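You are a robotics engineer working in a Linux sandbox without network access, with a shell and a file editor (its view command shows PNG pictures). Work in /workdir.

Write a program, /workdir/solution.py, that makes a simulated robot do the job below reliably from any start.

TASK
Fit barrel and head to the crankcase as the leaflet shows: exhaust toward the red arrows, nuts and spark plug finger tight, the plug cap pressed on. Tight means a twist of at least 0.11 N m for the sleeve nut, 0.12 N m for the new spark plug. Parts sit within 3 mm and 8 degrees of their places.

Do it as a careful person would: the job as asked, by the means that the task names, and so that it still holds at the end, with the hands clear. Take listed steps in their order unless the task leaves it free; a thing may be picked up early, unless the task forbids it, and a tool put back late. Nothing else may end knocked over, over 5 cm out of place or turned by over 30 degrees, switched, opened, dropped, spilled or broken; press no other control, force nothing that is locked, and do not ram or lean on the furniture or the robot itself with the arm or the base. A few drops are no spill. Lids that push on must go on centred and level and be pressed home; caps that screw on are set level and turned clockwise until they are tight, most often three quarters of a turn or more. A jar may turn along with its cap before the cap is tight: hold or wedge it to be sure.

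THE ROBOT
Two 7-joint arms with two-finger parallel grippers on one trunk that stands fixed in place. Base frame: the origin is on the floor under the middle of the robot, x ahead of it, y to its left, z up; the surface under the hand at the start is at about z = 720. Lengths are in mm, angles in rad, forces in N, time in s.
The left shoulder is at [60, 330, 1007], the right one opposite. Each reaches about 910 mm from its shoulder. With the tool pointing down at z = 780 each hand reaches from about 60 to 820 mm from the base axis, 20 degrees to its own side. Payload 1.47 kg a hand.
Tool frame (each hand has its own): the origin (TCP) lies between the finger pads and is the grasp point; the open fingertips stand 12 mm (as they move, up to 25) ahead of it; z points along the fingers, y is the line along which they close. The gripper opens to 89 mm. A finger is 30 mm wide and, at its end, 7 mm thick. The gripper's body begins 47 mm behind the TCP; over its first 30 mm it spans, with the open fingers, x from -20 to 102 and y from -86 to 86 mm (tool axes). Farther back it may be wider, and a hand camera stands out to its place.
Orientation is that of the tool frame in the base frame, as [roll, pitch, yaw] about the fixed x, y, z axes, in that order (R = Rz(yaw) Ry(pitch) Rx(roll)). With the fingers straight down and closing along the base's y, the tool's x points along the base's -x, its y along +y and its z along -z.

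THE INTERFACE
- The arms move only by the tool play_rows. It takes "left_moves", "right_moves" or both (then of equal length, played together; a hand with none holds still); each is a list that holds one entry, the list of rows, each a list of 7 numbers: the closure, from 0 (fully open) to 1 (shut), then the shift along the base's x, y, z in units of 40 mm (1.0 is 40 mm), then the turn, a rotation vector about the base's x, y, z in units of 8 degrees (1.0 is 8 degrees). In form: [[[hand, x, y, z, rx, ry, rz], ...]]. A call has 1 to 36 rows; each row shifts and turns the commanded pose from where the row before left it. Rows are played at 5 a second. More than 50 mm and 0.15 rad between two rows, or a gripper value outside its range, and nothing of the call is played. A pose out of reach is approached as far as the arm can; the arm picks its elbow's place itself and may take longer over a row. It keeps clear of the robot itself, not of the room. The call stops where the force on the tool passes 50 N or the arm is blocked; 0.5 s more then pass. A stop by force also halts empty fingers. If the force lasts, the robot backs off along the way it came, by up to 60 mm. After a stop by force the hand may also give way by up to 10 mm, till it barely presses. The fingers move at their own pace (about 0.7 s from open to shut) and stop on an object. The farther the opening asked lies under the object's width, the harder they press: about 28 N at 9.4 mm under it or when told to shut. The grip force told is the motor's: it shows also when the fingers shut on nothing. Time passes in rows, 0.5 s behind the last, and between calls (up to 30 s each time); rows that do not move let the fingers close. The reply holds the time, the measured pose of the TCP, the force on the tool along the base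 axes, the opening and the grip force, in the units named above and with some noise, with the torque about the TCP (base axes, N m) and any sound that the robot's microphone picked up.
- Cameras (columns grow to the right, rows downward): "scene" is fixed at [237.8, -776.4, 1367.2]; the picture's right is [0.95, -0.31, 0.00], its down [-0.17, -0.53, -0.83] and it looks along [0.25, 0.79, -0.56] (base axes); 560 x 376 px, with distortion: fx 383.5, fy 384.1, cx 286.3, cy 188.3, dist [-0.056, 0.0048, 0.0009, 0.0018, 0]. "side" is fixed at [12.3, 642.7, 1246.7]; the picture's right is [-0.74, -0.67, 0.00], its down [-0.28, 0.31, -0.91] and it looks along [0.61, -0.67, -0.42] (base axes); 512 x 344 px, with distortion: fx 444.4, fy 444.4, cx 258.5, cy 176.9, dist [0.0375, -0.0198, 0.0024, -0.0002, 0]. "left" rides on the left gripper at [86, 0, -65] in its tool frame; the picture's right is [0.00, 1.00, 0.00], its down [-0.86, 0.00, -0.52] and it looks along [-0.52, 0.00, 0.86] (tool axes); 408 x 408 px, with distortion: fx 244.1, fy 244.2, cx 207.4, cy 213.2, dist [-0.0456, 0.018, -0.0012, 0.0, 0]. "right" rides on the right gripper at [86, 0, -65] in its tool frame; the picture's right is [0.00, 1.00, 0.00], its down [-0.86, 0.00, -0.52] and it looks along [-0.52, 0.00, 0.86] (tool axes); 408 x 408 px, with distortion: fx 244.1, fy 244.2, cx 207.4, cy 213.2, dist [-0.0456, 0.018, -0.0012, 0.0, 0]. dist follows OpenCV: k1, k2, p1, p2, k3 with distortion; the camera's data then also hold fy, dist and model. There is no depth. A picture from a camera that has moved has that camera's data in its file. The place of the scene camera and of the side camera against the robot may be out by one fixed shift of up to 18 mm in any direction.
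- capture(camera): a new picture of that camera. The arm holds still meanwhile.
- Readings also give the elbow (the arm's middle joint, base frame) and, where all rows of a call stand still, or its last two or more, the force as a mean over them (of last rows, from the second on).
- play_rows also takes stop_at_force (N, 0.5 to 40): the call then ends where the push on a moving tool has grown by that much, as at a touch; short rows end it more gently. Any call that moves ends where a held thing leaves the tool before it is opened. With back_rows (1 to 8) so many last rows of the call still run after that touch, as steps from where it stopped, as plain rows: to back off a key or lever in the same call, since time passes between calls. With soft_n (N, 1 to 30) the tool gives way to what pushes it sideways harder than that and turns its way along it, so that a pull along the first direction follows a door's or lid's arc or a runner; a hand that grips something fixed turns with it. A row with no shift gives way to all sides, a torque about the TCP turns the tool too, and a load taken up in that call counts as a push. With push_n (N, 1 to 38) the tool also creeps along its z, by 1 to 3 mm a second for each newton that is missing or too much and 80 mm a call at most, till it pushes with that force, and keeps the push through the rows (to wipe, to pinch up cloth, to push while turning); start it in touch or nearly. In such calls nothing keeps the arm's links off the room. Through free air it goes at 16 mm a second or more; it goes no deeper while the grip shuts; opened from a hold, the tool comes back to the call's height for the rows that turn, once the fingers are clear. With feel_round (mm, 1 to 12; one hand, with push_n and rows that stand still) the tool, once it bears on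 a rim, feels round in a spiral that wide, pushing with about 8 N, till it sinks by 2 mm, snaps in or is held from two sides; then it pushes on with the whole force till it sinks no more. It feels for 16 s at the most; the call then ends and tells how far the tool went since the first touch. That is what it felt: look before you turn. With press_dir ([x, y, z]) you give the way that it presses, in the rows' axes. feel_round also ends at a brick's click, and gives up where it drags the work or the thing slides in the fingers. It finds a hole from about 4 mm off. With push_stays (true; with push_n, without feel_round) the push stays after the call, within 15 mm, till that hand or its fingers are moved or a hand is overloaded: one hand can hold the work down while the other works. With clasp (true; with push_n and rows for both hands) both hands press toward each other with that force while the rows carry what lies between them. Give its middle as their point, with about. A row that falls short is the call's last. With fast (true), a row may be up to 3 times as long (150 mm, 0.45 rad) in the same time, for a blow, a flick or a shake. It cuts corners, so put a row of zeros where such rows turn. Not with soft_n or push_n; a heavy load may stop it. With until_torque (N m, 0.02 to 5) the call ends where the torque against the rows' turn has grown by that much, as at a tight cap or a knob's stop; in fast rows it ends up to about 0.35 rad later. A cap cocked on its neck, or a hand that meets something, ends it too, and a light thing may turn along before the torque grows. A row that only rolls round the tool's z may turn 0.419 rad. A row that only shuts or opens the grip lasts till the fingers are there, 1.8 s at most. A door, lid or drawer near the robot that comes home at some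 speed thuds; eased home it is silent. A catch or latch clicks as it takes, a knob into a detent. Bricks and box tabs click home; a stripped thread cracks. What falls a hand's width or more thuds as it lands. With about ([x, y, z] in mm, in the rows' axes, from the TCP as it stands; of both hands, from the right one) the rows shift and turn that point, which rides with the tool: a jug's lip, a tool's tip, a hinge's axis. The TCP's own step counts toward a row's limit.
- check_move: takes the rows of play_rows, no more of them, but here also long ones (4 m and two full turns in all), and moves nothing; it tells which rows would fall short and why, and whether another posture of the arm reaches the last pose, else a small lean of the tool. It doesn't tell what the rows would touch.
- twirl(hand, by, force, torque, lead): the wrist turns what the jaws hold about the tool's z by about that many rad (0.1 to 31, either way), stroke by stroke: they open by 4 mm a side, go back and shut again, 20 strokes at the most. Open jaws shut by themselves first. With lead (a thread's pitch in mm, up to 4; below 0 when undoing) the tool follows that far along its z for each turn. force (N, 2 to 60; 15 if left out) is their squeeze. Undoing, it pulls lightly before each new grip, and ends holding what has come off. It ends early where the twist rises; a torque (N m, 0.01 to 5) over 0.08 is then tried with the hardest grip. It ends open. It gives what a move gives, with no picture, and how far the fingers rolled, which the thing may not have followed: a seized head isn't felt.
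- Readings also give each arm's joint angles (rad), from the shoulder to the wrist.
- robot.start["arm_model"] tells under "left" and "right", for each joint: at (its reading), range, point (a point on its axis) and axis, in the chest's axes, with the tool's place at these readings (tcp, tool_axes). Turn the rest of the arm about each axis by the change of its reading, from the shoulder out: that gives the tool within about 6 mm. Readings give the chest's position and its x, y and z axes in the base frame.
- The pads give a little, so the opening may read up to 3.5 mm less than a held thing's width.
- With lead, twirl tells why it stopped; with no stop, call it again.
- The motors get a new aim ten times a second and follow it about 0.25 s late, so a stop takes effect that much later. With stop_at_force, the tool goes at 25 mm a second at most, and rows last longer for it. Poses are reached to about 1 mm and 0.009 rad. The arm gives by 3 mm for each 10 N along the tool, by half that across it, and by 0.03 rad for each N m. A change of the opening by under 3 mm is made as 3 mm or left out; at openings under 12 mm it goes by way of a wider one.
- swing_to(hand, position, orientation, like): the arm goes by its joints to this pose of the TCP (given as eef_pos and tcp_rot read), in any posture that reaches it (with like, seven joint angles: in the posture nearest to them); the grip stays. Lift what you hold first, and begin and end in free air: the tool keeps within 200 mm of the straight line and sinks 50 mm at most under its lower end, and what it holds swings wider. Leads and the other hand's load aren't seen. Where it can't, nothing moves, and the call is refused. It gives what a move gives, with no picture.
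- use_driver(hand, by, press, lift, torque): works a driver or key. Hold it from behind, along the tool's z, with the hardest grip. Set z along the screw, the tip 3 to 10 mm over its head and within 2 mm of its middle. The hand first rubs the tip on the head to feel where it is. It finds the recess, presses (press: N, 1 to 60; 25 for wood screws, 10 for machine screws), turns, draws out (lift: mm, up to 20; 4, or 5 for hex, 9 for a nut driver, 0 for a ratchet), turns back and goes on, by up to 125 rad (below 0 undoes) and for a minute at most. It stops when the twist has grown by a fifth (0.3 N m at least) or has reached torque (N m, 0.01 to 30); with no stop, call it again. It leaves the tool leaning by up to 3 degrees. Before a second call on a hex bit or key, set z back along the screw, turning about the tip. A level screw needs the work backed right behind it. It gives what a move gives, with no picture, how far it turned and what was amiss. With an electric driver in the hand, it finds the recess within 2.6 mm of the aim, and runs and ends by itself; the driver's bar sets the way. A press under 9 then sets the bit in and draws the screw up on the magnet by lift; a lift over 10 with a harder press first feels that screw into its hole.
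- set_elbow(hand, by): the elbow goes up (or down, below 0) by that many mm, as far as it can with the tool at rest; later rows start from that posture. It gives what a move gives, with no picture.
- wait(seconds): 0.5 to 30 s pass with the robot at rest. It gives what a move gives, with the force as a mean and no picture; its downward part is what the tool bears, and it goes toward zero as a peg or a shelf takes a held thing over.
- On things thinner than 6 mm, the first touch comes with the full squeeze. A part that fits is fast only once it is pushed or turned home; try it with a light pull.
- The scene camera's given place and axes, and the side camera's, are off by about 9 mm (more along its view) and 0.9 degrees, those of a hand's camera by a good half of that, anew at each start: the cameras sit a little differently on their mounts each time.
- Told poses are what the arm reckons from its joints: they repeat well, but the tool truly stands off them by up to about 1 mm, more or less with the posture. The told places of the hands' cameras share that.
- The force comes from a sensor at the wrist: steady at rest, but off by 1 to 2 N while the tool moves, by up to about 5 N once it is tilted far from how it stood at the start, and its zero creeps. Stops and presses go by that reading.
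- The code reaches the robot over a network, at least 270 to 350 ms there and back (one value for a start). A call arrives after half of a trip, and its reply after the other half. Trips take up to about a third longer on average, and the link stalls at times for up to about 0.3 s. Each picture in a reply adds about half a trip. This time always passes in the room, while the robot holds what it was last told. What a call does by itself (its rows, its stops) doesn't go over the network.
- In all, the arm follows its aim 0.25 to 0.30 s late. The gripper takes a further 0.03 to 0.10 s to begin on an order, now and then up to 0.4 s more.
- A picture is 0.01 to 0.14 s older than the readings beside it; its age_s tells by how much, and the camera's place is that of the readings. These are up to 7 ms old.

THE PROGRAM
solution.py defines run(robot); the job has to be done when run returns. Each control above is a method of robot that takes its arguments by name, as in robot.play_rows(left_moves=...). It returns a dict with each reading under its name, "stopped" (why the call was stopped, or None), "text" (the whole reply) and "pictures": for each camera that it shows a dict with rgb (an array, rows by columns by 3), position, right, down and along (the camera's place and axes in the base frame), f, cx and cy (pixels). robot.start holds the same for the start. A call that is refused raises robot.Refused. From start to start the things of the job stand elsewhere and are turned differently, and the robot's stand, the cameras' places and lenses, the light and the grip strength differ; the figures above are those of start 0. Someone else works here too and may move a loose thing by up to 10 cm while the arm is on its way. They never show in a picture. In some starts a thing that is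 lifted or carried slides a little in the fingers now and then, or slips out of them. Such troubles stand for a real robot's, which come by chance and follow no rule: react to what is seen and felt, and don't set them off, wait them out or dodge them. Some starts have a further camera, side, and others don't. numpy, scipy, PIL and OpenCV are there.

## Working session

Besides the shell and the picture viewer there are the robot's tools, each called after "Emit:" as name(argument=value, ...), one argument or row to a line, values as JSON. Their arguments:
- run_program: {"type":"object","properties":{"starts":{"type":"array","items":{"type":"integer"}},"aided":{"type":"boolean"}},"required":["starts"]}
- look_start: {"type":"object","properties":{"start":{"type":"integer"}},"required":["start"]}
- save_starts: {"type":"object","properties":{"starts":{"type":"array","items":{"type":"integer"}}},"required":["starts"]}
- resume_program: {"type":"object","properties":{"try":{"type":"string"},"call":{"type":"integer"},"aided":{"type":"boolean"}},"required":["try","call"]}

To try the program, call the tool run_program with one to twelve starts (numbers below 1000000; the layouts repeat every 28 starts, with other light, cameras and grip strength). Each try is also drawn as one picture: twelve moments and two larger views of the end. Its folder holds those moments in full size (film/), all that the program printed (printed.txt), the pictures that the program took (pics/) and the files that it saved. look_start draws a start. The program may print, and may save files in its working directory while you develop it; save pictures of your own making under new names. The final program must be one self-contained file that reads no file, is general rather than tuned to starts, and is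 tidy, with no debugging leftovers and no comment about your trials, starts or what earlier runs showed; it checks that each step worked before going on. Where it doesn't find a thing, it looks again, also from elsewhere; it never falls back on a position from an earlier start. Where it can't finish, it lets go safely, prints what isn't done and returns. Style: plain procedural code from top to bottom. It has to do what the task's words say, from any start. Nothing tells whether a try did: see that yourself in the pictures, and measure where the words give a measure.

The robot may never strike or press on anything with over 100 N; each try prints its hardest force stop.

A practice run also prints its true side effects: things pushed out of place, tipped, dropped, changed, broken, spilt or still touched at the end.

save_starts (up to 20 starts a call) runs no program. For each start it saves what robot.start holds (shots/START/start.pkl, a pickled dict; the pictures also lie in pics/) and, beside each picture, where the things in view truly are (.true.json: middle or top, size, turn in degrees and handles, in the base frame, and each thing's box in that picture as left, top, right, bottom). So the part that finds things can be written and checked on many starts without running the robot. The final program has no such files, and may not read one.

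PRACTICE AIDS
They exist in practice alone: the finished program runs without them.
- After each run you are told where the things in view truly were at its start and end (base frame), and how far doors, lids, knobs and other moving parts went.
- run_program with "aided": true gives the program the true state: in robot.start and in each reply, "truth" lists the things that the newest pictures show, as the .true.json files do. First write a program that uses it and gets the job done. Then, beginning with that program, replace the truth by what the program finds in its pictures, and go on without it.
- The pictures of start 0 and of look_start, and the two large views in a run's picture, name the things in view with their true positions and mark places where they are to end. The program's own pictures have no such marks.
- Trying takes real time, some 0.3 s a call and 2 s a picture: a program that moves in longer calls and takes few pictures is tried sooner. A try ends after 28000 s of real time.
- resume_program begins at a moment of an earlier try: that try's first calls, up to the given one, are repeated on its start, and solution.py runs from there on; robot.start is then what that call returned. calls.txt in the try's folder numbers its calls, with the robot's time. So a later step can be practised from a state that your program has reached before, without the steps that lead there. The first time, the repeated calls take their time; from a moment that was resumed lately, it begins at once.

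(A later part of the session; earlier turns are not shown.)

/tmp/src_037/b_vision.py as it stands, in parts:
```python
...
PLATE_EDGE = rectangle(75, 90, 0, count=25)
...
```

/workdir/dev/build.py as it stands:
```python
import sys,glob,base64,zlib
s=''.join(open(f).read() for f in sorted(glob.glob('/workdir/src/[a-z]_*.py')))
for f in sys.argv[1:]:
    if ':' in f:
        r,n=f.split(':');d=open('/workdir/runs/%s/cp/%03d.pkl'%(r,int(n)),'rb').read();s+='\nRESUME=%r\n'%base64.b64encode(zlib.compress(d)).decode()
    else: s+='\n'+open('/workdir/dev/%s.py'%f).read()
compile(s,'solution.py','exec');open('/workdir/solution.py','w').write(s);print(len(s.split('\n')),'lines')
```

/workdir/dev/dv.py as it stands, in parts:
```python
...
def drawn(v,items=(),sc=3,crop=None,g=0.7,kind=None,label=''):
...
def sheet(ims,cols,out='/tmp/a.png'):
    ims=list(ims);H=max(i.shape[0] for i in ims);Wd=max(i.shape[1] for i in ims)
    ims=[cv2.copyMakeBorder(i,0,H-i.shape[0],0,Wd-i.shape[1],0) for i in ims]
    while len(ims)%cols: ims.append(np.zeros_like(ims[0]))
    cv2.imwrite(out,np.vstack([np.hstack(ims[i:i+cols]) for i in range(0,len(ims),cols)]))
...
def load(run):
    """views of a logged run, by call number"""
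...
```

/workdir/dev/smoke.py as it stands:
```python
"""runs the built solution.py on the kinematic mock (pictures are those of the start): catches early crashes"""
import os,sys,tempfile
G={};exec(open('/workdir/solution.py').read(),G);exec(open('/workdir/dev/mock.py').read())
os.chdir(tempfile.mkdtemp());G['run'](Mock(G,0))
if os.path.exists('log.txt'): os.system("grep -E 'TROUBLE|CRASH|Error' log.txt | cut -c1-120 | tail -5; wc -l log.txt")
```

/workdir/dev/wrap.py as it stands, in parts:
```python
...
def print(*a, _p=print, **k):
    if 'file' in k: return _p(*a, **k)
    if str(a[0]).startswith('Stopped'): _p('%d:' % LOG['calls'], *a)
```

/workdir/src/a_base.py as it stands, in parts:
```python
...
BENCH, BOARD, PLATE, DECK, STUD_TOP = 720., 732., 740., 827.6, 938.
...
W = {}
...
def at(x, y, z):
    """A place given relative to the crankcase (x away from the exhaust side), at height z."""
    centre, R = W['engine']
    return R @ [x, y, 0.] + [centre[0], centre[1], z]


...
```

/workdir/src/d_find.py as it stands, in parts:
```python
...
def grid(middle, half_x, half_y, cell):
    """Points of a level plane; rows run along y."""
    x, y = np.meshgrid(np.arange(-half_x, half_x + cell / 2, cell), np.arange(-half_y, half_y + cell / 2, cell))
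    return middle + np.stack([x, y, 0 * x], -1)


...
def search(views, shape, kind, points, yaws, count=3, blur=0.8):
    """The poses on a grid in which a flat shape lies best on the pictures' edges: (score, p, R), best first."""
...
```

```bash
cd /workdir; cut -c1-140 runs/038_start288/log.txt | head -24; python dev/build.py wrap tw_stuck stop_hg 037_start296:173
```

```text
212 362 look l measure_load<measure_load<put_on 
212 362 load barrel [493.1 24.3 907.3] tilt 1 by [0 0 0] [0 0 0] 0.48 0.55 TRUE [-12.1 0.7 -42.3] 1
213 364 . l [492.7 55.4 910.2] [-0.7 -0.1 -6.9] 0.02 w26.9/22 slide<put_on 
214 366 . l [492.7 55.4 910.1] [0.4 0.3 -6] -0.08 w26.9/22 slide<put_on  row 4 : FORCE
215 366 look l measure_load<measure_load<put_on 
215 366 load barrel [493.1 24.3 907.1] tilt 1 by [0 0 0] [-0.1 0 0.1] 0.48 0.51 TRUE [-12.1 0.7 -42.1] 1
216 368 . l [492.3 55.4 910.2] [1.2 -1.5 -10.5] 0.03 w26.9/22 put_on 
217 369 . l [492.3 55.4 910.2] [0.6 -1.4 -11.2] 0.02 w26.4/22 slide<put_on 
218 371 . l [492.6 55.5 909.8] [-4.7 2.8 1.7] -0.10 w26.4/22 slide<put_on 
219 371 look l measure_load<measure_load<put_on 
219 371 load barrel [493.1 24.4 906.8] tilt 1 by [0.2 0 -0.2] [0.1 -0.3 0.2] 0.49 0.51 TRUE [-12.1 0.6 -41.8] 1
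220 373 . l [492.6 55.7 908.5] [-2.9 0.9 -3.7] -0.03 w26.4/22 put_on 
221 374 . l [492.7 55.7 908.4] [-2.4 0.7 -4] -0.05 w26.4/22 slide<put_on 
222 377 . l [492.6 55.8 905.2] [-6.1 3.3 2.3] -0.11 w26.4/21 slide<put_on 
223 378 . l [492.6 56.2 904.7] [-6.6 5.1 8.6] -0.24 w26.4/22 slide<put_on 
224 378 look l measure_load<measure_load<put_on 
224 378 load barrel [492.8 25.2 902.1] tilt 0 by [0.1 0.1 -0.1] [0.1 -0.2 0.1] 0.46 0.44 TRUE [-11.8 -0.2 -42.1] 0
225 381 . l [492.6 55.4 905.7] [-0.4 -0.7 -1.2] 0.02 w35.2/0 jaws<let_go 
226 385 . l [491.8 56.3 1018.4] [0.1 -0.6 0] 0.01 w35.2/0 let_go 
227 387 . l [384.1 23.5 961.2] [-0.9 -1.8 1] 0.16 w35.2/0 travel<travel 
228 389 . l [384.5 23.9 961.1] [-0.8 -1.6 0.9] 0.14 w88.7/0 jaws<look_at 
229 389 look l look_at<shows_in_place 
229 389 fit light 1 [492.8 25 901] by [-0.5 1.2 0] [0 0 -0.3] 0.74 shows_in_place
229 389 fit light 1 [492.6 25 901.4] by [-0.8 1.2 -6.6] [0 0 -0.3] 0.79 shows_in_place
2024 lines
```

Emit:
resume_program(
  try="037_start296",
  call=173,
  aided=true,
)

```text
start 296: the program ran to its end; ended at 303 s after 12 calls; force stops 0; side effects: none; picture: runs/039_start296/film.png
truly, at the start (base frame, mm): base gasket middle [563.0, 210.0, 745.0], turned -90.0 degrees; cylinder barrel middle [426.0, 205.0, 773.0], turned -90.0 degrees; head gasket middle [563.0, 325.0, 745.0], turned -90.0 degrees; finned head middle [423.0, 368.0, 751.0], turned -84.0 degrees; washer middle [563.0, -135.0, 743.0], turned -90.0 degrees; washer middle [563.0, -185.0, 743.0], turned -90.0 degrees; washer middle [563.0, -235.0, 743.0], turned -90.0 degrees; washer middle [563.0, -285.0, 743.0], turned -90.0 degrees; sleeve nut middle [605.0, -111.0, 739.0], turned -89.0 degrees; sleeve nut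 middle [456.0, -300.0, 739.0], turned 3.0 degrees; sleeve nut middle [497.0, -358.0, 739.0], turned 156.0 degrees; sleeve nut middle [639.0, -230.0, 734.0], turned 0.0 degrees; new spark plug middle [339.0, -51.0, 742.0], turned 88.0 degrees; plug cap middle [392.0, -38.0, 742.0], turned -8.0 degrees; crankcase middle [493.0, 25.0, 835.0], turned -90.0 degrees; engine board middle [463.0, 25.0, 734.0], turned -90.0 degrees
truly, at the end (base frame, mm): base gasket middle [494.0, 24.0, 829.0], turned -90.0 degrees; cylinder barrel middle [481.0, 24.0, 860.0], turned -91.0 degrees; head gasket middle [563.0, 325.0, 745.0], turned -90.0 degrees; finned head middle [423.0, 368.0, 751.0], turned -84.0 degrees; washer middle [563.0, -135.0, 743.0], turned -90.0 degrees; washer middle [563.0, -185.0, 743.0], turned -90.0 degrees; washer middle [563.0, -235.0, 743.0], turned -90.0 degrees; washer middle [563.0, -285.0, 743.0], turned -90.0 degrees; sleeve nut middle [605.0, -111.0, 739.0], turned -83.0 degrees; sleeve nut middle [456.0, -300.0, 739.0], turned 0.0 degrees; sleeve nut middle [497.0, -358.0, 739.0], turned 157.0 degrees; sleeve nut middle [640.0, -230.0, 734.0], turned 0.0 degrees; new spark plug middle [339.0, -51.0, 742.0], turned 88.0 degrees; plug cap middle [394.0, -36.0, 742.0], turned 39.0 degrees; clutch cover middle [456.0, -667.0, 740.0], turned -90.0 degrees; spark plug middle [641.0, 551.0, 926.0], turned -90.0 degrees
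183: Stopped
```

```bash
cd /workdir; python dev/build.py wrap; python dev/smoke.py | tail -2
```

```text
2013 lines
159 log.txt
130: Stopped: the work was not found. Not done: base gasket, barrel, head gasket, head, washer, washer, washer, washer, nut, nut, nut, nut, plug, cap.
```

Emit:
run_program(
  starts=[560,562,565,566,568,578,586,564,574,576,577,581],
)

```text
start 560: the program ran to its end; ended at 1808 s after 956 calls; force stops 0; side effects: none; picture: runs/040_start560/film.png
truly, at the start (base frame, mm): base gasket middle [613.0, 160.0, 745.0], turned -90.0 degrees; cylinder barrel middle [404.0, 154.0, 773.0], turned -66.0 degrees; head gasket middle [613.0, 275.0, 745.0], turned -90.0 degrees; finned head middle [493.0, 290.0, 751.0], turned -90.0 degrees; washer middle [613.0, -185.0, 743.0], turned -90.0 degrees; washer middle [613.0, -235.0, 743.0], turned -90.0 degrees; washer middle [613.0, -285.0, 743.0], turned -90.0 degrees; washer middle [613.0, -335.0, 743.0], turned -90.0 degrees; sleeve nut middle [389.0, -192.0, 739.0], turned -153.0 degrees; sleeve nut middle [516.0, -165.0, 739.0], turned -55.0 degrees; sleeve nut middle [528.0, -404.0, 739.0], turned 65.0 degrees; sleeve nut middle [641.0, -124.0, 739.0], turned -85.0 degrees; new spark plug middle [646.0, 70.0, 742.0], turned 164.0 degrees; plug cap middle [419.0, 38.0, 742.0], turned -164.0 degrees; crankcase middle [543.0, -25.0, 835.0], turned -90.0 degrees; engine board middle [513.0, -25.0, 734.0], turned -90.0 degrees
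truly, at the end (base frame, mm): base gasket middle [543.0, -25.0, 829.0], turned -90.0 degrees; cylinder barrel middle [530.0, -25.0, 860.0], turned -91.0 degrees; head gasket middle [543.0, -24.0, 902.0], turned -90.0 degrees; finned head middle [544.0, -26.0, 922.0], turned -90.0 degrees; washer middle [570.0, -53.0, 918.0], turned 43.0 degrees; washer middle [517.0, 1.0, 918.0], turned -77.0 degrees; washer middle [516.0, -52.0, 918.0], turned -137.0 degrees; washer middle [570.0, 2.0, 918.0], turned -112.0 degrees; sleeve nut middle [516.0, -52.0, 936.0], turned 109.0 degrees; sleeve nut middle [570.0, 2.0, 936.0], turned 112.0 degrees; sleeve nut middle [516.0, 2.0, 936.0], turned 93.0 degrees; sleeve nut middle [570.0, -52.0, 936.0], turned -141.0 degrees; new spark plug middle [544.0, -26.0, 962.0], turned -110.0 degrees; plug cap middle [544.0, -26.0, 990.0], turned -108.0 degrees

start 562: the program ran to its end; ended at 118 s after 53 calls; force stops 0; side effects: none; picture: runs/040_start562/film.png
truly, at the start (base frame, mm): base gasket middle [563.0, 210.0, 745.0], turned -90.0 degrees; cylinder barrel middle [426.0, 205.0, 773.0], turned -90.0 degrees; head gasket middle [563.0, 325.0, 745.0], turned -90.0 degrees; finned head middle [396.0, 325.0, 751.0], turned -153.0 degrees; washer middle [563.0, -135.0, 743.0], turned -90.0 degrees; washer middle [563.0, -185.0, 743.0], turned -90.0 degrees; washer middle [563.0, -235.0, 743.0], turned -90.0 degrees; washer middle [563.0, -285.0, 743.0], turned -90.0 degrees; sleeve nut middle [466.0, -130.0, 739.0], turned 145.0 degrees; sleeve nut middle [608.0, -11.0, 739.0], turned 50.0 degrees; sleeve nut middle [421.0, -279.0, 739.0], turned -104.0 degrees; sleeve nut middle [460.0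, -329.0, 739.0], turned 137.0 degrees; new spark plug middle [390.0, -73.0, 742.0], turned 103.0 degrees; plug cap middle [353.0, -204.0, 742.0], turned -116.0 degrees; crankcase middle [493.0, 25.0, 835.0], turned -90.0 degrees; engine board middle [463.0, 25.0, 734.0], turned -90.0 degrees
truly, at the end (base frame, mm): base gasket middle [563.0, 210.0, 745.0], turned -90.0 degrees; cylinder barrel middle [426.0, 205.0, 773.0], turned -90.0 degrees; head gasket middle [563.0, 325.0, 745.0], turned -90.0 degrees; finned head middle [396.0, 325.0, 751.0], turned -153.0 degrees; washer middle [563.0, -135.0, 743.0], turned -90.0 degrees; washer middle [563.0, -185.0, 743.0], turned -90.0 degrees; washer middle [563.0, -235.0, 743.0], turned -90.0 degrees; washer middle [563.0, -285.0, 743.0], turned -90.0 degrees; sleeve nut middle [466.0, -130.0, 739.0], turned 145.0 degrees; sleeve nut middle [608.0, -11.0, 739.0], turned 50.0 degrees; sleeve nut middle [421.0, -279.0, 739.0], turned -104.0 degrees; sleeve nut middle [460.0, -329.0, 739.0], turned 137.0 degrees; new spark plug middle [390.0, -73.0, 742.0], turned 103.0 degrees; plug cap middle [353.0, -204.0, 742.0], turned -116.0 degrees; clutch cover middle [456.0, -667.0, 740.0], turned -90.0 degrees; spark plug middle [641.0, 551.0, 926.0], turned -90.0 degrees
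51: Stopped: the work was not found. Not done: base gasket, barrel, head gasket, head, washer, washer, washer, washer, nut, nut, nut, nut, plug, cap.

start 565: the program ran to its end; ended at 2189 s after 1150 calls; force stops 0; side effects: none; picture: runs/040_start565/film.png
truly, at the start (base frame, mm): base gasket middle [613.0, 260.0, 745.0], turned -90.0 degrees; cylinder barrel middle [410.0, 251.0, 773.0], turned -70.0 degrees; head gasket middle [613.0, 375.0, 745.0], turned -90.0 degrees; finned head middle [413.0, 422.0, 751.0], turned 149.0 degrees; washer middle [613.0, -85.0, 743.0], turned -90.0 degrees; washer middle [613.0, -135.0, 743.0], turned -90.0 degrees; washer middle [613.0, -185.0, 743.0], turned -90.0 degrees; washer middle [613.0, -235.0, 743.0], turned -90.0 degrees; sleeve nut middle [465.0, -147.0, 739.0], turned 110.0 degrees; sleeve nut middle [671.0, 50.0, 739.0], turned 16.0 degrees; sleeve nut middle [664.0, -153.0, 739.0], turned -171.0 degrees; sleeve nut middle [429.0, 62.0, 739.0], turned -5.0 degrees; new spark plug middle [575.0, -65.0, 742.0], turned -34.0 degrees; plug cap middle [558.0, -285.0, 742.0], turned -131.0 degrees; crankcase middle [543.0, 75.0, 835.0], turned -90.0 degrees; engine board middle [513.0, 75.0, 734.0], turned -90.0 degrees
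truly, at the end (base frame, mm): base gasket middle [544.0, 75.0, 829.0], turned -90.0 degrees; cylinder barrel middle [531.0, 75.0, 860.0], turned -90.0 degrees; head gasket middle [543.0, 75.0, 902.0], turned -89.0 degrees; finned head middle [544.0, 75.0, 922.0], turned 90.0 degrees; washer middle [571.0, 102.0, 918.0], turned -79.0 degrees; washer middle [516.0, 48.0, 918.0], turned 26.0 degrees; washer middle [571.0, 47.0, 918.0], turned 22.0 degrees; washer middle [516.0, 102.0, 918.0], turned -121.0 degrees; sleeve nut middle [571.0, 48.0, 936.0], turned 18.0 degrees; sleeve nut middle [571.0, 102.0, 936.0], turned -96.0 degrees; sleeve nut middle [517.0, 48.0, 936.0], turned 124.0 degrees; sleeve nut middle [517.0, 102.0, 936.0], turned 135.0 degrees; new spark plug middle [544.0, 75.0, 962.0], turned 135.0 degrees; plug cap middle [544.0, 75.0, 990.0], turned 150.0 degrees; clutch cover middle [506.0, -617.0, 740.0], turned -90.0 degrees

start 566: the program ran to its end; ended at 1874 s after 981 calls; force stops 0; side effects: none; picture: runs/040_start566/film.png
truly, at the start (base frame, mm): base gasket middle [563.0, 210.0, 745.0], turned -90.0 degrees; cylinder barrel middle [372.0, 201.0, 773.0], turned 113.0 degrees; head gasket middle [563.0, 325.0, 745.0], turned -90.0 degrees; finned head middle [381.0, 382.0, 751.0], turned 73.0 degrees; washer middle [563.0, -135.0, 743.0], turned -90.0 degrees; washer middle [563.0, -185.0, 743.0], turned -90.0 degrees; washer middle [563.0, -235.0, 743.0], turned -90.0 degrees; washer middle [563.0, -285.0, 743.0], turned -90.0 degrees; sleeve nut middle [432.0, -294.0, 739.0], turned 164.0 degrees; sleeve nut middle [338.0, -203.0, 739.0], turned -154.0 degrees; sleeve nut middle [348.0, -45.0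, 739.0], turned 91.0 degrees; sleeve nut middle [368.0, -97.0, 739.0], turned 103.0 degrees; new spark plug middle [453.0, -328.0, 742.0], turned 49.0 degrees; plug cap middle [550.0, -363.0, 742.0], turned -91.0 degrees; crankcase middle [493.0, 25.0, 835.0], turned -90.0 degrees; leaflet middle [726.0, 217.0, 995.0], turned -91.0 degrees
truly, at the end (base frame, mm): base gasket middle [494.0, 25.0, 829.0], turned -90.0 degrees; cylinder barrel middle [481.0, 25.0, 860.0], turned -90.0 degrees; head gasket middle [493.0, 25.0, 902.0], turned -90.0 degrees; finned head middle [494.0, 25.0, 922.0], turned 90.0 degrees; washer middle [520.0, -2.0, 918.0], turned -76.0 degrees; washer middle [467.0, 52.0, 918.0], turned -147.0 degrees; washer middle [467.0, -2.0, 918.0], turned -91.0 degrees; washer middle [521.0, 52.0, 918.0], turned -76.0 degrees; sleeve nut middle [521.0, 52.0, 936.0], turned 121.0 degrees; sleeve nut middle [467.0, -2.0, 936.0], turned 104.0 degrees; sleeve nut middle [521.0, -2.0, 936.0], turned -146.0 degrees; sleeve nut middle [467.0, 52.0, 936.0], turned 110.0 degrees; new spark plug middle [494.0, 25.0, 962.0], turned 128.0 degrees; plug cap middle [494.0, 25.0, 990.0], turned 102.0 degrees; clutch cover middle [456.0, -667.0, 740.0], turned -90.0 degrees; spark plug middle [641.0, 551.0, 926.0], turned -90.0 degrees

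start 568: the program ran to its end; ended at 1790 s after 979 calls; force stops 0; side effects: none; picture: runs/040_start568/film.png
truly, at the start (base frame, mm): base gasket middle [563.0, 210.0, 745.0], turned -90.0 degrees; cylinder barrel middle [426.0, 205.0, 773.0], turned -90.0 degrees; head gasket middle [563.0, 325.0, 745.0], turned -90.0 degrees; finned head middle [384.0, 379.0, 751.0], turned 58.0 degrees; washer middle [563.0, -135.0, 743.0], turned -90.0 degrees; washer middle [563.0, -185.0, 743.0], turned -90.0 degrees; washer middle [563.0, -235.0, 743.0], turned -90.0 degrees; washer middle [563.0, -285.0, 743.0], turned -90.0 degrees; sleeve nut middle [363.0, -113.0, 739.0], turned 129.0 degrees; sleeve nut middle [501.0, -242.0, 739.0], turned 16.0 degrees; sleeve nut middle [330.0, -157.0, 739.0], turned 129.0 degrees; sleeve nut middle [465.0, -241.0, 739.0], turned 54.0 degrees; new spark plug middle [448.0, -351.0, 742.0], turned -140.0 degrees; plug cap middle [496.0, -161.0, 742.0], turned 106.0 degrees; crankcase middle [493.0, 25.0, 835.0], turned -90.0 degrees; leaflet middle [742.0, 215.0, 995.0], turned -90.0 degrees
truly, at the end (base frame, mm): base gasket middle [493.0, 24.0, 829.0], turned -90.0 degrees; cylinder barrel middle [480.0, 24.0, 860.0], turned -90.0 degrees; head gasket middle [492.0, 25.0, 902.0], turned -90.0 degrees; finned head middle [493.0, 24.0, 922.0], turned 90.0 degrees; washer middle [520.0, -3.0, 918.0], turned 23.0 degrees; washer middle [466.0, 51.0, 918.0], turned -96.0 degrees; washer middle [465.0, -2.0, 918.0], turned -96.0 degrees; washer middle [520.0, 51.0, 918.0], turned -93.0 degrees; sleeve nut middle [466.0, 51.0, 936.0], turned 106.0 degrees; sleeve nut middle [520.0, 51.0,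 936.0], turned -161.0 degrees; sleeve nut middle [466.0, -3.0, 936.0], turned -117.0 degrees; sleeve nut middle [520.0, -3.0, 936.0], turned 110.0 degrees; new spark plug middle [493.0, 24.0, 962.0], turned 122.0 degrees; plug cap middle [493.0, 24.0, 990.0], turned 50.0 degrees; clutch cover middle [456.0, -667.0, 740.0], turned -90.0 degrees; spark plug middle [641.0, 551.0, 926.0], turned -90.0 degrees

start 578: the program ran to its end; ended at 1995 s after 1085 calls; force stops 0; side effects: none; picture: runs/040_start578/film.png
truly, at the start (base frame, mm): base gasket middle [663.0, 160.0, 745.0], turned -90.0 degrees; cylinder barrel middle [483.0, 156.0, 773.0], turned -16.0 degrees; head gasket middle [663.0, 275.0, 745.0], turned -90.0 degrees; finned head middle [543.0, 290.0, 751.0], turned -90.0 degrees; washer middle [663.0, -185.0, 743.0], turned -90.0 degrees; washer middle [663.0, -235.0, 743.0], turned -90.0 degrees; washer middle [663.0, -285.0, 743.0], turned -90.0 degrees; washer middle [663.0, -335.0, 743.0], turned -90.0 degrees; sleeve nut middle [451.0, -297.0, 739.0], turned -13.0 degrees; sleeve nut middle [648.0, 93.0, 739.0], turned -20.0 degrees; sleeve nut middle [547.0, -401.0, 739.0], turned -49.0 degrees; sleeve nut middle [717.0, -253.0, 739.0], turned 26.0 degrees; new spark plug middle [499.0, -238.0, 742.0], turned -107.0 degrees; plug cap middle [538.0, -158.0, 742.0], turned 137.0 degrees; crankcase middle [593.0, -25.0, 835.0], turned -90.0 degrees
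truly, at the end (base frame, mm): base gasket middle [593.0, -25.0, 829.0], turned -90.0 degrees; cylinder barrel middle [580.0, -25.0, 860.0], turned -90.0 degrees; head gasket middle [592.0, -25.0, 902.0], turned -90.0 degrees; finned head middle [594.0, -25.0, 922.0], turned -90.0 degrees; washer middle [566.0, 2.0, 918.0], turned -34.0 degrees; washer middle [621.0, -52.0, 918.0], turned -19.0 degrees; washer middle [567.0, -52.0, 918.0], turned -33.0 degrees; sleeve nut middle [566.0, 2.0, 936.0], turned -72.0 degrees; sleeve nut middle [620.0, 2.0, 936.0], turned 125.0 degrees; sleeve nut middle [620.0, -52.0, 936.0], turned -90.0 degrees; sleeve nut middle [566.0, -52.0, 936.0], turned -147.0 degrees; new spark plug middle [594.0, -25.0, 962.0], turned 127.0 degrees; plug cap middle [594.0, -25.0, 990.0], turned 132.0 degrees

start 586: the program ran to its end; ended at 1752 s after 916 calls; force stops 0; side effects: none; picture: runs/040_start586/film.png
truly, at the start (base frame, mm): base gasket middle [663.0, 210.0, 745.0], turned -90.0 degrees; cylinder barrel middle [510.0, 200.0, 773.0], turned 44.0 degrees; head gasket middle [663.0, 325.0, 745.0], turned -90.0 degrees; finned head middle [474.0, 370.0, 751.0], turned -169.0 degrees; washer middle [663.0, -135.0, 743.0], turned -90.0 degrees; washer middle [663.0, -185.0, 743.0], turned -90.0 degrees; washer middle [663.0, -235.0, 743.0], turned -90.0 degrees; washer middle [663.0, -285.0, 743.0], turned -90.0 degrees; sleeve nut middle [554.0, -177.0, 739.0], turned 68.0 degrees; sleeve nut middle [703.0, 77.0, 739.0], turned -98.0 degrees; sleeve nut middle [571.0, -229.0, 739.0], turned -167.0 degrees; sleeve nut middle [491.0, -295.0, 739.0], turned 52.0 degrees; new spark plug middle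 [491.0, -243.0, 742.0], turned -177.0 degrees; plug cap middle [541.0, -116.0, 742.0], turned -60.0 degrees; crankcase middle [593.0, 25.0, 835.0], turned -90.0 degrees
truly, at the end (base frame, mm): base gasket middle [593.0, 25.0, 829.0], turned -90.0 degrees; cylinder barrel middle [581.0, 25.0, 860.0], turned -90.0 degrees; head gasket middle [593.0, 25.0, 902.0], turned -89.0 degrees; finned head middle [594.0, 25.0, 922.0], turned -90.0 degrees; washer middle [620.0, 51.0, 918.0], turned -92.0 degrees; washer middle [620.0, -2.0, 918.0], turned -89.0 degrees; washer middle [566.0, -2.0, 918.0], turned -16.0 degrees; washer middle [567.0, 51.0, 918.0], turned -31.0 degrees; sleeve nut middle [620.0, -2.0, 936.0], turned 124.0 degrees; sleeve nut middle [566.0, 52.0, 936.0], turned 124.0 degrees; sleeve nut middle [620.0, 52.0, 936.0], turned 128.0 degrees; sleeve nut middle [566.0, -2.0, 936.0], turned 108.0 degrees; new spark plug middle [594.0, 25.0, 962.0], turned -172.0 degrees; plug cap middle [594.0, 25.0, 990.0], turned 124.0 degrees

start 564: the program ran to its end; ended at 2686 s after 1236 calls; force stops 0; side effects: none; picture: runs/040_start564/film.png
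truly, at the start (base frame, mm): base gasket middle [763.0, 210.0, 745.0], turned -90.0 degrees; cylinder barrel middle [553.0, 157.0, 773.0], turned 4.0 degrees; head gasket middle [763.0, 325.0, 745.0], turned -90.0 degrees; finned head middle [601.0, 364.0, 751.0], turned -16.0 degrees; washer middle [763.0, -235.0, 743.0], turned -90.0 degrees; washer middle [763.0, -285.0, 743.0], turned -90.0 degrees; sleeve nut middle [575.0, -314.0, 739.0], turned -31.0 degrees; sleeve nut middle [571.0, -140.0, 739.0], turned 20.0 degrees; sleeve nut middle [838.0, -187.0, 734.0], turned 0.0 degrees; sleeve nut middle [667.0, -129.0, 739.0], turned 146.0 degrees; new spark plug middle [558.0, 35.0, 742.0], turned -153.0 degrees; plug cap middle [690.0, -250.0, 742.0], turned 59.0 degrees
truly, at the end (base frame, mm): base gasket middle [694.0, 25.0, 829.0], turned -90.0 degrees; cylinder barrel middle [681.0, 25.0, 860.0], turned -90.0 degrees; head gasket middle [694.0, 25.0, 902.0], turned -90.0 degrees; finned head middle [694.0, 25.0, 922.0], turned -90.0 degrees; washer middle [667.0, 52.0, 918.0], turned -47.0 degrees; washer middle [721.0, -2.0, 918.0], turned -75.0 degrees; washer middle [667.0, -2.0, 918.0], turned -33.0 degrees; washer middle [721.0, 52.0, 918.0], turned -96.0 degrees; sleeve nut middle [721.0, 52.0, 936.0], turned -142.0 degrees; sleeve nut middle [667.0, 52.0, 936.0], turned 142.0 degrees; sleeve nut middle [667.0, -2.0, 936.0], turned 133.0 degrees; sleeve nut middle [721.0, -2.0, 936.0], turned 141.0 degrees; new spark plug middle [694.0, 25.0, 962.0], turned -125.0 degrees; plug cap middle [694.0, 25.0, 990.0], turned 175.0 degrees

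start 574: the program ran to its end; ended at 1974 s after 1028 calls; force stops 0; side effects: none; picture: runs/040_start574/film.png
truly, at the start (base frame, mm): base gasket middle [613.0, 260.0, 745.0], turned -90.0 degrees; cylinder barrel middle [408.0, 265.0, 773.0], turned 74.0 degrees; head gasket middle [613.0, 375.0, 745.0], turned -90.0 degrees; finned head middle [511.0, 422.0, 751.0], turned -176.0 degrees; washer middle [613.0, -85.0, 743.0], turned -90.0 degrees; washer middle [613.0, -135.0, 743.0], turned -90.0 degrees; washer middle [613.0, -185.0, 743.0], turned -90.0 degrees; washer middle [613.0, -235.0, 743.0], turned -90.0 degrees; sleeve nut middle [552.0, -196.0, 739.0], turned -79.0 degrees; sleeve nut middle [484.0, -151.0, 739.0], turned 90.0 degrees; sleeve nut middle [696.0, -31.0, 727.0], turned -22.0 degrees; sleeve nut middle [641.0, -278.0, 739.0], turned 64.0 degrees; new spark plug middle [611.0, -326.0, 731.0], turned -91.0 degrees; plug cap middle [565.0, -269.0, 742.0], turned 62.0 degrees; crankcase middle [543.0, 75.0, 835.0], turned -90.0 degrees; engine board middle [513.0, 75.0, 734.0], turned -90.0 degrees
truly, at the end (base frame, mm): base gasket middle [544.0, 76.0, 829.0], turned -90.0 degrees; cylinder barrel middle [531.0, 76.0, 860.0], turned -91.0 degrees; head gasket middle [544.0, 76.0, 902.0], turned -90.0 degrees; finned head middle [544.0, 75.0, 922.0], turned 89.0 degrees; washer middle [517.0, 49.0, 918.0], turned -92.0 degrees; washer middle [517.0, 103.0, 918.0], turned -93.0 degrees; washer middle [571.0, 49.0, 918.0], turned -91.0 degrees; sleeve nut middle [571.0, 103.0, 936.0], turned -125.0 degrees; sleeve nut middle [571.0, 49.0, 936.0], turned 128.0 degrees; sleeve nut middle [517.0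, 49.0, 936.0], turned 46.0 degrees; sleeve nut middle [517.0, 103.0, 936.0], turned 124.0 degrees; new spark plug middle [544.0, 75.0, 962.0], turned 75.0 degrees; plug cap middle [544.0, 75.0, 990.0], turned 124.0 degrees; clutch cover middle [506.0, -617.0, 740.0], turned -90.0 degrees

start 576: the program ran to its end; ended at 1863 s after 957 calls; force stops 0; side effects: none; picture: runs/040_start576/film.png
truly, at the start (base frame, mm): base gasket middle [563.0, 210.0, 745.0], turned -90.0 degrees; cylinder barrel middle [426.0, 205.0, 773.0], turned -90.0 degrees; head gasket middle [563.0, 325.0, 745.0], turned -90.0 degrees; finned head middle [423.0, 368.0, 751.0], turned -84.0 degrees; washer middle [563.0, -135.0, 743.0], turned -90.0 degrees; washer middle [563.0, -185.0, 743.0], turned -90.0 degrees; washer middle [563.0, -235.0, 743.0], turned -90.0 degrees; washer middle [563.0, -285.0, 743.0], turned -90.0 degrees; sleeve nut middle [605.0, -111.0, 739.0], turned -89.0 degrees; sleeve nut middle [456.0, -300.0, 739.0], turned 3.0 degrees; sleeve nut middle [497.0, -358.0, 739.0], turned 156.0 degrees; sleeve nut middle [639.0, -230.0, 734.0], turned 0.0 degrees; new spark plug middle [339.0, -51.0, 742.0], turned 88.0 degrees; plug cap middle [392.0, -38.0, 742.0], turned -8.0 degrees; crankcase middle [493.0, 25.0, 835.0], turned -90.0 degrees; leaflet middle [742.0, 215.0, 995.0], turned -90.0 degrees
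truly, at the end (base frame, mm): base gasket middle [493.0, 25.0, 829.0], turned -90.0 degrees; cylinder barrel middle [481.0, 25.0, 860.0], turned -90.0 degrees; head gasket middle [492.0, 24.0, 902.0], turned -90.0 degrees; finned head middle [494.0, 24.0, 922.0], turned -90.0 degrees; washer middle [520.0, -3.0, 918.0], turned -3.0 degrees; washer middle [467.0, 51.0, 918.0], turned -94.0 degrees; washer middle [466.0, -2.0, 918.0], turned -91.0 degrees; washer middle [520.0, 51.0, 918.0], turned 12.0 degrees; sleeve nut middle [520.0, -3.0, 936.0], turned -128.0 degrees; sleeve nut middle [520.0, 51.0, 936.0], turned 114.0 degrees; sleeve nut middle [466.0, 52.0, 936.0], turned 109.0 degrees; sleeve nut middle [466.0, -2.0, 936.0], turned 105.0 degrees; new spark plug middle [494.0, 24.0, 962.0], turned 120.0 degrees; plug cap middle [494.0, 24.0, 990.0], turned 108.0 degrees; spark plug middle [641.0, 551.0, 926.0], turned -90.0 degrees; clutch cover middle [456.0, -667.0, 740.0], turned -90.0 degrees

start 577: the program ran to its end; ended at 1851 s after 895 calls; force stops 0; side effects: none; picture: runs/040_start577/film.png
truly, at the start (base frame, mm): base gasket middle [713.0, 160.0, 745.0], turned -90.0 degrees; cylinder barrel middle [545.0, 147.0, 773.0], turned -11.0 degrees; head gasket middle [713.0, 275.0, 745.0], turned -90.0 degrees; finned head middle [562.0, 292.0, 751.0], turned 70.0 degrees; washer middle [713.0, -185.0, 743.0], turned -90.0 degrees; washer middle [713.0, -235.0, 743.0], turned -90.0 degrees; washer middle [713.0, -285.0, 743.0], turned -90.0 degrees; washer middle [713.0, -335.0, 743.0], turned -90.0 degrees; sleeve nut middle [515.0, -274.0, 739.0], turned 84.0 degrees; sleeve nut middle [632.0, -137.0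, 739.0], turned -83.0 degrees; sleeve nut middle [588.0, -378.0, 739.0], turned 95.0 degrees; sleeve nut middle [683.0, -373.0, 739.0], turned 110.0 degrees; new spark plug middle [720.0, -378.0, 742.0], turned 102.0 degrees; plug cap middle [626.0, -402.0, 742.0], turned 34.0 degrees
truly, at the end (base frame, mm): base gasket middle [643.0, -26.0, 829.0], turned 90.0 degrees; cylinder barrel middle [631.0, -26.0, 860.0], turned -90.0 degrees; head gasket middle [643.0, -25.0, 902.0], turned -89.0 degrees; finned head middle [644.0, -26.0, 922.0], turned 90.0 degrees; washer middle [616.0, -53.0, 918.0], turned -1.0 degrees; washer middle [616.0, 1.0, 918.0], turned -128.0 degrees; washer middle [670.0, 1.0, 918.0], turned -121.0 degrees; washer middle [669.0, -53.0, 918.0], turned 164.0 degrees; sleeve nut middle [616.0, -53.0, 936.0], turned 106.0 degrees; sleeve nut middle [616.0, 1.0, 936.0], turned -146.0 degrees; sleeve nut middle [670.0, -53.0, 936.0], turned 130.0 degrees; sleeve nut middle [670.0, 1.0, 936.0], turned -172.0 degrees; new spark plug middle [644.0, -26.0, 962.0], turned 136.0 degrees; plug cap middle [644.0, -26.0, 990.0], turned 98.0 degrees

start 581: the program ran to its end; ended at 2060 s after 1093 calls; force stops 0; side effects: none; picture: runs/040_start581/film.png
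truly, at the start (base frame, mm): base gasket middle [563.0, 210.0, 745.0], turned -90.0 degrees; cylinder barrel middle [426.0, 205.0, 773.0], turned -90.0 degrees; head gasket middle [563.0, 325.0, 745.0], turned -90.0 degrees; finned head middle [383.0, 395.0, 751.0], turned 1.0 degrees; washer middle [563.0, -135.0, 743.0], turned -90.0 degrees; washer middle [563.0, -185.0, 743.0], turned -90.0 degrees; washer middle [563.0, -235.0, 743.0], turned -90.0 degrees; washer middle [563.0, -285.0, 743.0], turned -90.0 degrees; sleeve nut middle [591.0, -351.0, 739.0], turned 110.0 degrees; sleeve nut middle [363.0, -307.0, 739.0], turned 133.0 degrees; sleeve nut middle [363.0, -119.0, 739.0], turned 1.0 degrees; sleeve nut middle [635.0, -43.0, 736.0], turned -2.0 degrees; new spark plug middle [364.0, 107.0, 742.0], turned 171.0 degrees; plug cap middle [334.0, 53.0, 742.0], turned -40.0 degrees; leaflet middle [735.0, 225.0, 995.0], turned -92.0 degrees; crankcase middle [493.0, 25.0, 835.0], turned -90.0 degrees
truly, at the end (base frame, mm): base gasket middle [493.0, 25.0, 829.0], turned -90.0 degrees; cylinder barrel middle [480.0, 25.0, 860.0], turned -90.0 degrees; head gasket middle [492.0, 26.0, 902.0], turned -90.0 degrees; finned head middle [493.0, 26.0, 922.0], turned -90.0 degrees; sleeve nut middle [466.0, 52.0, 936.0], turned 108.0 degrees; sleeve nut middle [520.0, -2.0, 936.0], turned -103.0 degrees; sleeve nut middle [520.0, 52.0, 936.0], turned 114.0 degrees; sleeve nut middle [466.0, -2.0, 936.0], turned 106.0 degrees; new spark plug middle [493.0, 26.0, 962.0], turned -45.0 degrees; plug cap middle [493.0, 26.0, 990.0], turned 108.0 degrees; clutch cover middle [456.0, -667.0, 740.0], turned -90.0 degrees; spark plug middle [641.0, 551.0,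 926.0], turned -90.0 degrees
```

```bash
cd /workdir; for d in runs/040_*; do echo "== $d $(grep -c DONE $d/log.txt) $(grep HEARD $d/log.txt | cut -d' ' -f4- | cut -c1-30 | sort | uniq -c | tr '\n' ';' | tr -s ' ')"; grep -E "TROUBLE|CRASH" $d/log.txt | cut -c1-130; done; cut -c1-140 runs/040_start562/log.txt | grep -v "travel<travel"
```

```text
== runs/040_start560 14  1 snap;
346 556 TROUBLE the washer does not show in its place run
== runs/040_start562 0 
17 35 TROUBLE the crankcase was not found spot_engine<find_engine<look_round
34 74 TROUBLE the crankcase was not found spot_engine<find_engine<look_round
51 113 TROUBLE the crankcase was not found spot_engine<find_engine<look_round
51 113 TROUBLE the work was not found look_round
== runs/040_start564 14  1 snap;
127 221 TROUBLE the head gasket is not where it was take
633 1218 TROUBLE swing_to was refused: it found no way there; nothing moved travel<put_on
906 1915 TROUBLE swing_to was refused: it found no way there; nothing moved travel<put_on
== runs/040_start565 14  1 snap; 1 thud;
343 542 TROUBLE the nut is not where it was examine_rod
610 1112 TROUBLE the nut is not in the fingers screw_in
917 1740 TROUBLE swing_to was refused: it found no way there; nothing moved travel<put_on
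== runs/040_start566 14  1 snap; 1 thud;
98 165 TROUBLE the left arm did not get where it was sent (stopped (left hand): the held thing left the tool; the commanded pose i
458 804 TROUBLE the nut is not where it was examine_rod
== runs/040_start568 14  1 snap;
374 578 TROUBLE the right hand did not get where it was sent (stopped in row 3 (right hand): the held thing left the tool; the com
894 1655 TROUBLE the cap is not where it was take
== runs/040_start574 14  1 snap;
583 1066 TROUBLE swing_to was refused: it found no way there; nothing moved travel<put_on
== runs/040_start576 14  1 snap;
435 788 TROUBLE swing_to was refused: it found no way there; nothing moved travel<look_at<examine_rod
== runs/040_start577 14  1 snap;
388 681 TROUBLE swing_to was refused: it found no way there; nothing moved travel<put_on
651 1369 TROUBLE swing_to was refused: it found no way there; nothing moved travel<put_on
742 1574 TROUBLE swing_to was refused: it found no way there; nothing moved travel<put_on
== runs/040_start578 14  1 snap;
505 863 TROUBLE the right hand did not get where it was sent (stopped in row 1 (right hand): the held thing left the tool; the com
651 1175 TROUBLE the right hand did not get where it was sent (stopped in row 4 (right hand): the held thing left the tool; the co
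== runs/040_start581 14  1 snap;
92 150 TROUBLE the left hand did not get where it was sent (stopped in row 5 (left hand): the held thing left the tool; the comman
478 848 TROUBLE the nut is not where it was take
513 908 TROUBLE the right hand did not get where it was sent (stopped in row 4 (right hand): the held thing left the tool; the com
852 1634 TROUBLE the plug is not where it was examine_rod
974 1876 TROUBLE swing_to was refused: it found no way there; nothing moved travel<look_at<examine_rod
975 1877 TROUBLE swing_to was refused: it found no way there; nothing moved travel<look_at<examine_rod
975 1877 TROUBLE swing_to was refused: it found no way there; nothing moved travel<look_at<examine_rod
== runs/040_start586 14  1 snap;
733 1428 TROUBLE swing_to was refused: it found no way there; nothing moved travel<put_on
1 0 look s spot_engine<find_engine<look_round 
2 0 look r spot_engine<find_engine<look_round 
3 0 look l spot_engine<find_engine<look_round 
4 0 look s spot_engine<find_engine<look_round 
5 6 . r [249.8 -561.6 1097.3] [-0.1 0.2 0] 0.01 w88.8/0 travel<park 
6 7 . l [399.7 99.3 1060] [0 0.1 -0.3] 0.00 w88.8/0 travel<spot_engine 
7 7 look l spot_engine<find_engine<look_round 
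8 12 . l [250.4 560.9 1097.1] [0.3 -0.2 0] 0.00 w88.8/0 travel<park 
9 16 . r [400.3 -99.5 1060.1] [0.1 0.2 -0.2] 0.00 w88.8/0 travel<spot_engine 
10 16 look r spot_engine<find_engine<look_round 
11 21 . r [249.6 -561.1 1097] [0.1 0.1 -0.4] 0.01 w88.8/0 travel<park 
12 25 . l [329.8 300.5 1059.6] [0.2 0 -0.1] 0.00 w88.8/0 travel<spot_engine 
13 25 look l spot_engine<find_engine<look_round 
14 29 . l [249.9 561.4 1096.8] [0 -0.4 -0.1] 0.00 w88.8/0 travel<park 
15 32 . r [422.4 -326.9 1085.2] [0 0.2 0] 0.00 w88.8/0 travel<spot_engine 
16 35 . r [330.5 -0.8 1059.8] [0.1 -0.2 0.1] 0.01 w88.8/0 travel<spot_engine 
17 35 look r spot_engine<find_engine<look_round 
17 35 TROUBLE the crankcase was not found spot_engine<find_engine<look_round
18 35 look s spot_engine<find_engine<look_round 
19 35 look r spot_engine<find_engine<look_round 
20 35 look l spot_engine<find_engine<look_round 
21 35 look s spot_engine<find_engine<look_round 
22 42 . r [250.4 -560.8 1097.2] [0.1 0 0] 0.01 w88.8/0 travel<park 
23 46 . l [399.8 99.8 1060.2] [0.1 -0.1 0.1] 0.00 w88.8/0 travel<spot_engine 
24 46 look l spot_engine<find_engine<look_round 
25 51 . l [249.7 560.9 1097.4] [0.1 0.2 0.1] 0.00 w88.8/0 travel<park 
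26 55 . r [400.2 -99.7 1059.7] [0 -0.1 0.2] 0.01 w88.8/0 travel<spot_engine 
27 55 look r spot_engine<find_engine<look_round 
28 60 . r [250 -560.6 1097.3] [0.2 0 -0.1] 0.01 w88.8/0 travel<park 
29 64 . l [329.7 300.2 1060] [0 -0.1 0.3] 0.00 w88.8/0 travel<spot_engine 
30 64 look l spot_engine<find_engine<look_round 
31 68 . l [249.7 561.2 1097.6] [-0.2 -0.1 0.3] 0.00 w88.8/0 travel<park 
32 71 . r [421.6 -327.1 1085.1] [0.2 0.1 0.2] 0.01 w88.8/0 travel<spot_engine 
33 74 . r [330.6 -0.5 1060.2] [0 0.1 0.2] 0.00 w88.8/0 travel<spot_engine 
34 74 look r spot_engine<find_engine<look_round 
34 74 TROUBLE the crankcase was not found spot_engine<find_engine<look_round
35 74 look s spot_engine<find_engine<look_round 
36 74 look r spot_engine<find_engine<look_round 
37 74 look l spot_engine<find_engine<look_round 
38 74 look s spot_engine<find_engine<look_round 
39 81 . r [250 -561.1 1097.4] [0 0.3 0.1] 0.00 w88.8/0 travel<park 
40 86 . l [399.7 99.9 1060.4] [0.3 0.2 -0.1] 0.00 w88.8/0 travel<spot_engine 
41 86 look l spot_engine<find_engine<look_round 
42 90 . l [250.2 561 1097.2] [-0.3 0.1 0.1] 0.00 w88.8/0 travel<park 
43 94 . r [399.5 -99.6 1060] [0 0 0.2] 0.00 w88.8/0 travel<spot_engine 
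44 94 look r spot_engine<find_engine<look_round 
45 99 . r [250.2 -561.3 1097.2] [-0.1 0 0.4] 0.01 w88.8/0 travel<park 
46 103 . l [330.3 300.1 1059.8] [-0.1 0 0.2] 0.00 w88.8/0 travel<spot_engine 
47 103 look l spot_engine<find_engine<look_round 
48 108 . l [249.7 561.2 1097.2] [-0.3 -0.3 -0.2] 0.00 w88.8/0 travel<park 
49 110 . r [422.9 -326.4 1085.2] [0.1 -0.2 0.3] 0.00 w88.8/0 travel<spot_engine 
50 113 . r [329.5 -0.1 1060] [0 0.2 0.2] 0.01 w88.8/0 travel<spot_engine 
51 113 look r spot_engine<find_engine<look_round 
51 113 TROUBLE the crankcase was not found spot_engine<find_engine<look_round
51 113 TROUBLE the work was not found look_round
52 116 . r [421.7 -326.6 1085.2] [0.2 0.5 0.2] 0.00 w88.8/0 travel<park 
53 118 . r [249.4 -561.1 1096.7] [-0.2 0.2 0.3] 0.00 w88.8/0 travel<park 
```

```bash
cd /workdir; cat dev/ends.py | head -20; python dev/ends.py 040
```

```text
import re,sys,glob
for f in sorted(sum([glob.glob('/workdir/runs/%s*/log.txt'%a) for a in sys.argv[1:]],[])):
    cur=[];out=[]
    for l in open(f):
        m=re.search(r'^(\d+) .*\. . \[(.*?)\] \[(.*?)\] (\S+) w([\d.]+)/(\d+) (\S+)(.*)',l)
        if m and 'screw_in' in m[7] and ('arc' in m[7] or m[7].startswith('jaws')):
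            if int(m[6])>=5: cur.append('%s/%s%s'%(m[4].replace('0.','.'),m[5],'!'*bool(m[8].strip())));g=m[6]
            else: last=cur;op=m[4];cur=[]
        if 'DONE nut' in l or 'DONE plug' in l: out.append(' '.join(last[-4:])+' >'+op.replace('0.','.'))
    if out: print(f.split('/')[-2][9:],g+'N',' | '.join(out))
560 28N .03/14.0! .17/14.4 .20/14.8 >-.01 | .16/14.0 .17/14.4 .18/14.4 .20/14.8 >.01 | .11/14.4! .23/14.4 >.01 | -.20/14.0! .14/14.0 .20/14.4 >.01 | .20/20.8 >.01
564 28N .10/14.8! .19/14.8 >.00 | .06/14.3! .14/14.8 >-.06 | .04/14.0! .23/14.3 >.00 | -.19/14.0! .17/14.0 >-.02 | -.19/20.8! .15/20.8 >-.03
565 28N -.07/14.8 -.10/14.4 .12/14.4! .21/14.4 >.01 | .10/14.4! .14/14.8 .15/15.2 >-.02 | .09/14.4! .16/14.8 .12/14.8 .19/15.2 >-.03 | -.11/14.8 -.14/14.4 .13/14.4! .16/14.8 >-.03 | .39/21.6 >-.02
566 27N .16/14.0 .17/14.0 .18/14.4 .20/14.4 >.01 | -.20/14.0! .13/14.0 .17/14.4 .18/14.4 >.00 | .22/14.4 .20/14.4 .18/14.8 .23/15.1 >.02 | .20/14.4 .21/14.4 .20/14.8 .19/15.1 >.03 | .05/20.9 .02/20.9 -.15/20.9! .23/20.9 >.02
568 28N .04/14.0! .26/14.4 >.00 | .15/14.0 .18/14.0 .17/14.4 .24/14.4 >.00 | .11/14.4! .19/14.8 >.00 | .13/15.6 .19/15.6 .21/15.6 >-.01 | -.13/20.8! .17/20.8 .17/20.8 .22/20.8 >.00
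574 21N -.04/14.7 .09/14.4! .14/14.7 .15/15.2 >.01 | .11/14.4 .11/14.7 .11/14.7 .09/15.2 >-.03 | .06/16.0 .03/14.4! .01/14.7! -.09/16.0 >-.04 | .05/14.4! .05/14.4! .03/14.7! .02/15.2! >-.03 | .04/21.1! .37/21.6 >-.03
576 24N .09/14.4! .17/14.4 .15/14.8 .14/15.2 >.00 | -.10/14.4 .11/14.4! .14/14.8 .15/15.2 >-.01 | .16/14.4! .11/14.8 .15/14.8 .13/15.2 >-.01 | -.10/14.4 .09/14.8! .11/14.8 .18/15.2 >-.01 | .18/20.7 .16/20.7 .18/20.7 .26/20.7 >-.01
577 28N .10/14.4! .17/14.8 .15/14.8 .16/15.1 >.01 | .16/13.9 .23/14.4 >.02 | -.18/13.9! .16/13.9 .19/14.4 .20/14.4 >.02 | .12/14.4! .22/14.4 >.02 | .03/20.8 .03/20.8 -.19/20.8! .20/20.8 >.01
578 26N .21/14.5 >.00 | -.05/14.8 -.08/14.5 .11/14.5! .23/14.8 >.00 | -.08/14.8 -.04/14.5 .17/13.9! .22/14.5 >.00 | -.19/13.9! .15/13.9 .19/14.5 >.00 | .10/20.9 .20/20.9 >.00
581 28N .13/14.8! .19/15.1 >-.01 | -.10/14.3 .07/14.0 .19/14.3 >-.02 | .07/14.3! .18/14.3 >-.02 | .13/14.3! .17/14.3 .17/14.8 .16/15.1 >-.01 | .17/21.3! .44/21.6 >.00
586 28N .03/14.5! .15/14.5 .23/14.5 >-.01 | .14/13.9 .10/13.9 .15/13.9 .21/14.5 >-.01 | .11/14.5! .19/14.8 >-.02 | .07/13.9 .09/13.9 .13/13.9 .18/14.5 >-.01 | -.19/20.7! .49/21.2 >-.01
```

```bash
cd /workdir; cat > /tmp/x.py <<'E'
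exec(open('/workdir/dev/dv.py').read())
V=load('040_start562'); W['engine']=(np.array([493.,25,0]),np.eye(3))
room=grid(np.array([550., 50., PLATE]), 400, 600, 4); ims=[]
for k in (1,2,3,4,7,10,13,17):
    v=V[k]; r=search([v], PLATE_EDGE, 'green', room, [-5, 0, 5], 2, 2.5); print(k,v['camera'],[('%.2f'%s,p[:2]) for s,p,_ in r], v['rgb'].mean((0,1)))
    ims.append(drawn(v,[(PLATE_EDGE,at(0,0,PLATE),np.eye(3))],1))
sheet(ims,4)
E
python /tmp/x.py
```

```text
1 scene [('0.54', array([514.,  46.])), ('0.26', array([510., -10.]))] [103.95  93.37  79.11]
2 right [('0.52', array([490.,  26.])), ('0.32', array([534., 170.]))] [104.06  89.75  69.02]
3 left [('0.55', array([498.,  22.])), ('0.36', array([490., 170.]))] [93.03 81.28 64.69]
4 side [('0.38', array([506.,   2.])), ('0.27', array([514.,  82.]))] [89.49 80.49 66.77]
7 left [('0.52', array([498.,  22.])), ('0.30', array([558., 254.]))] [93.42 80.83 62.76]
10 right [('0.51', array([490.,  26.])), ('0.29', array([594., 170.]))] [101.45  86.48  65.31]
13 left [('0.47', array([506.,  22.])), ('0.43', array([494., 142.]))] [93.89 81.85 65.59]
17 right [('0.57', array([490.,  22.])), ('0.30', array([490., 170.]))] [99.09 85.38 65.93]
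```

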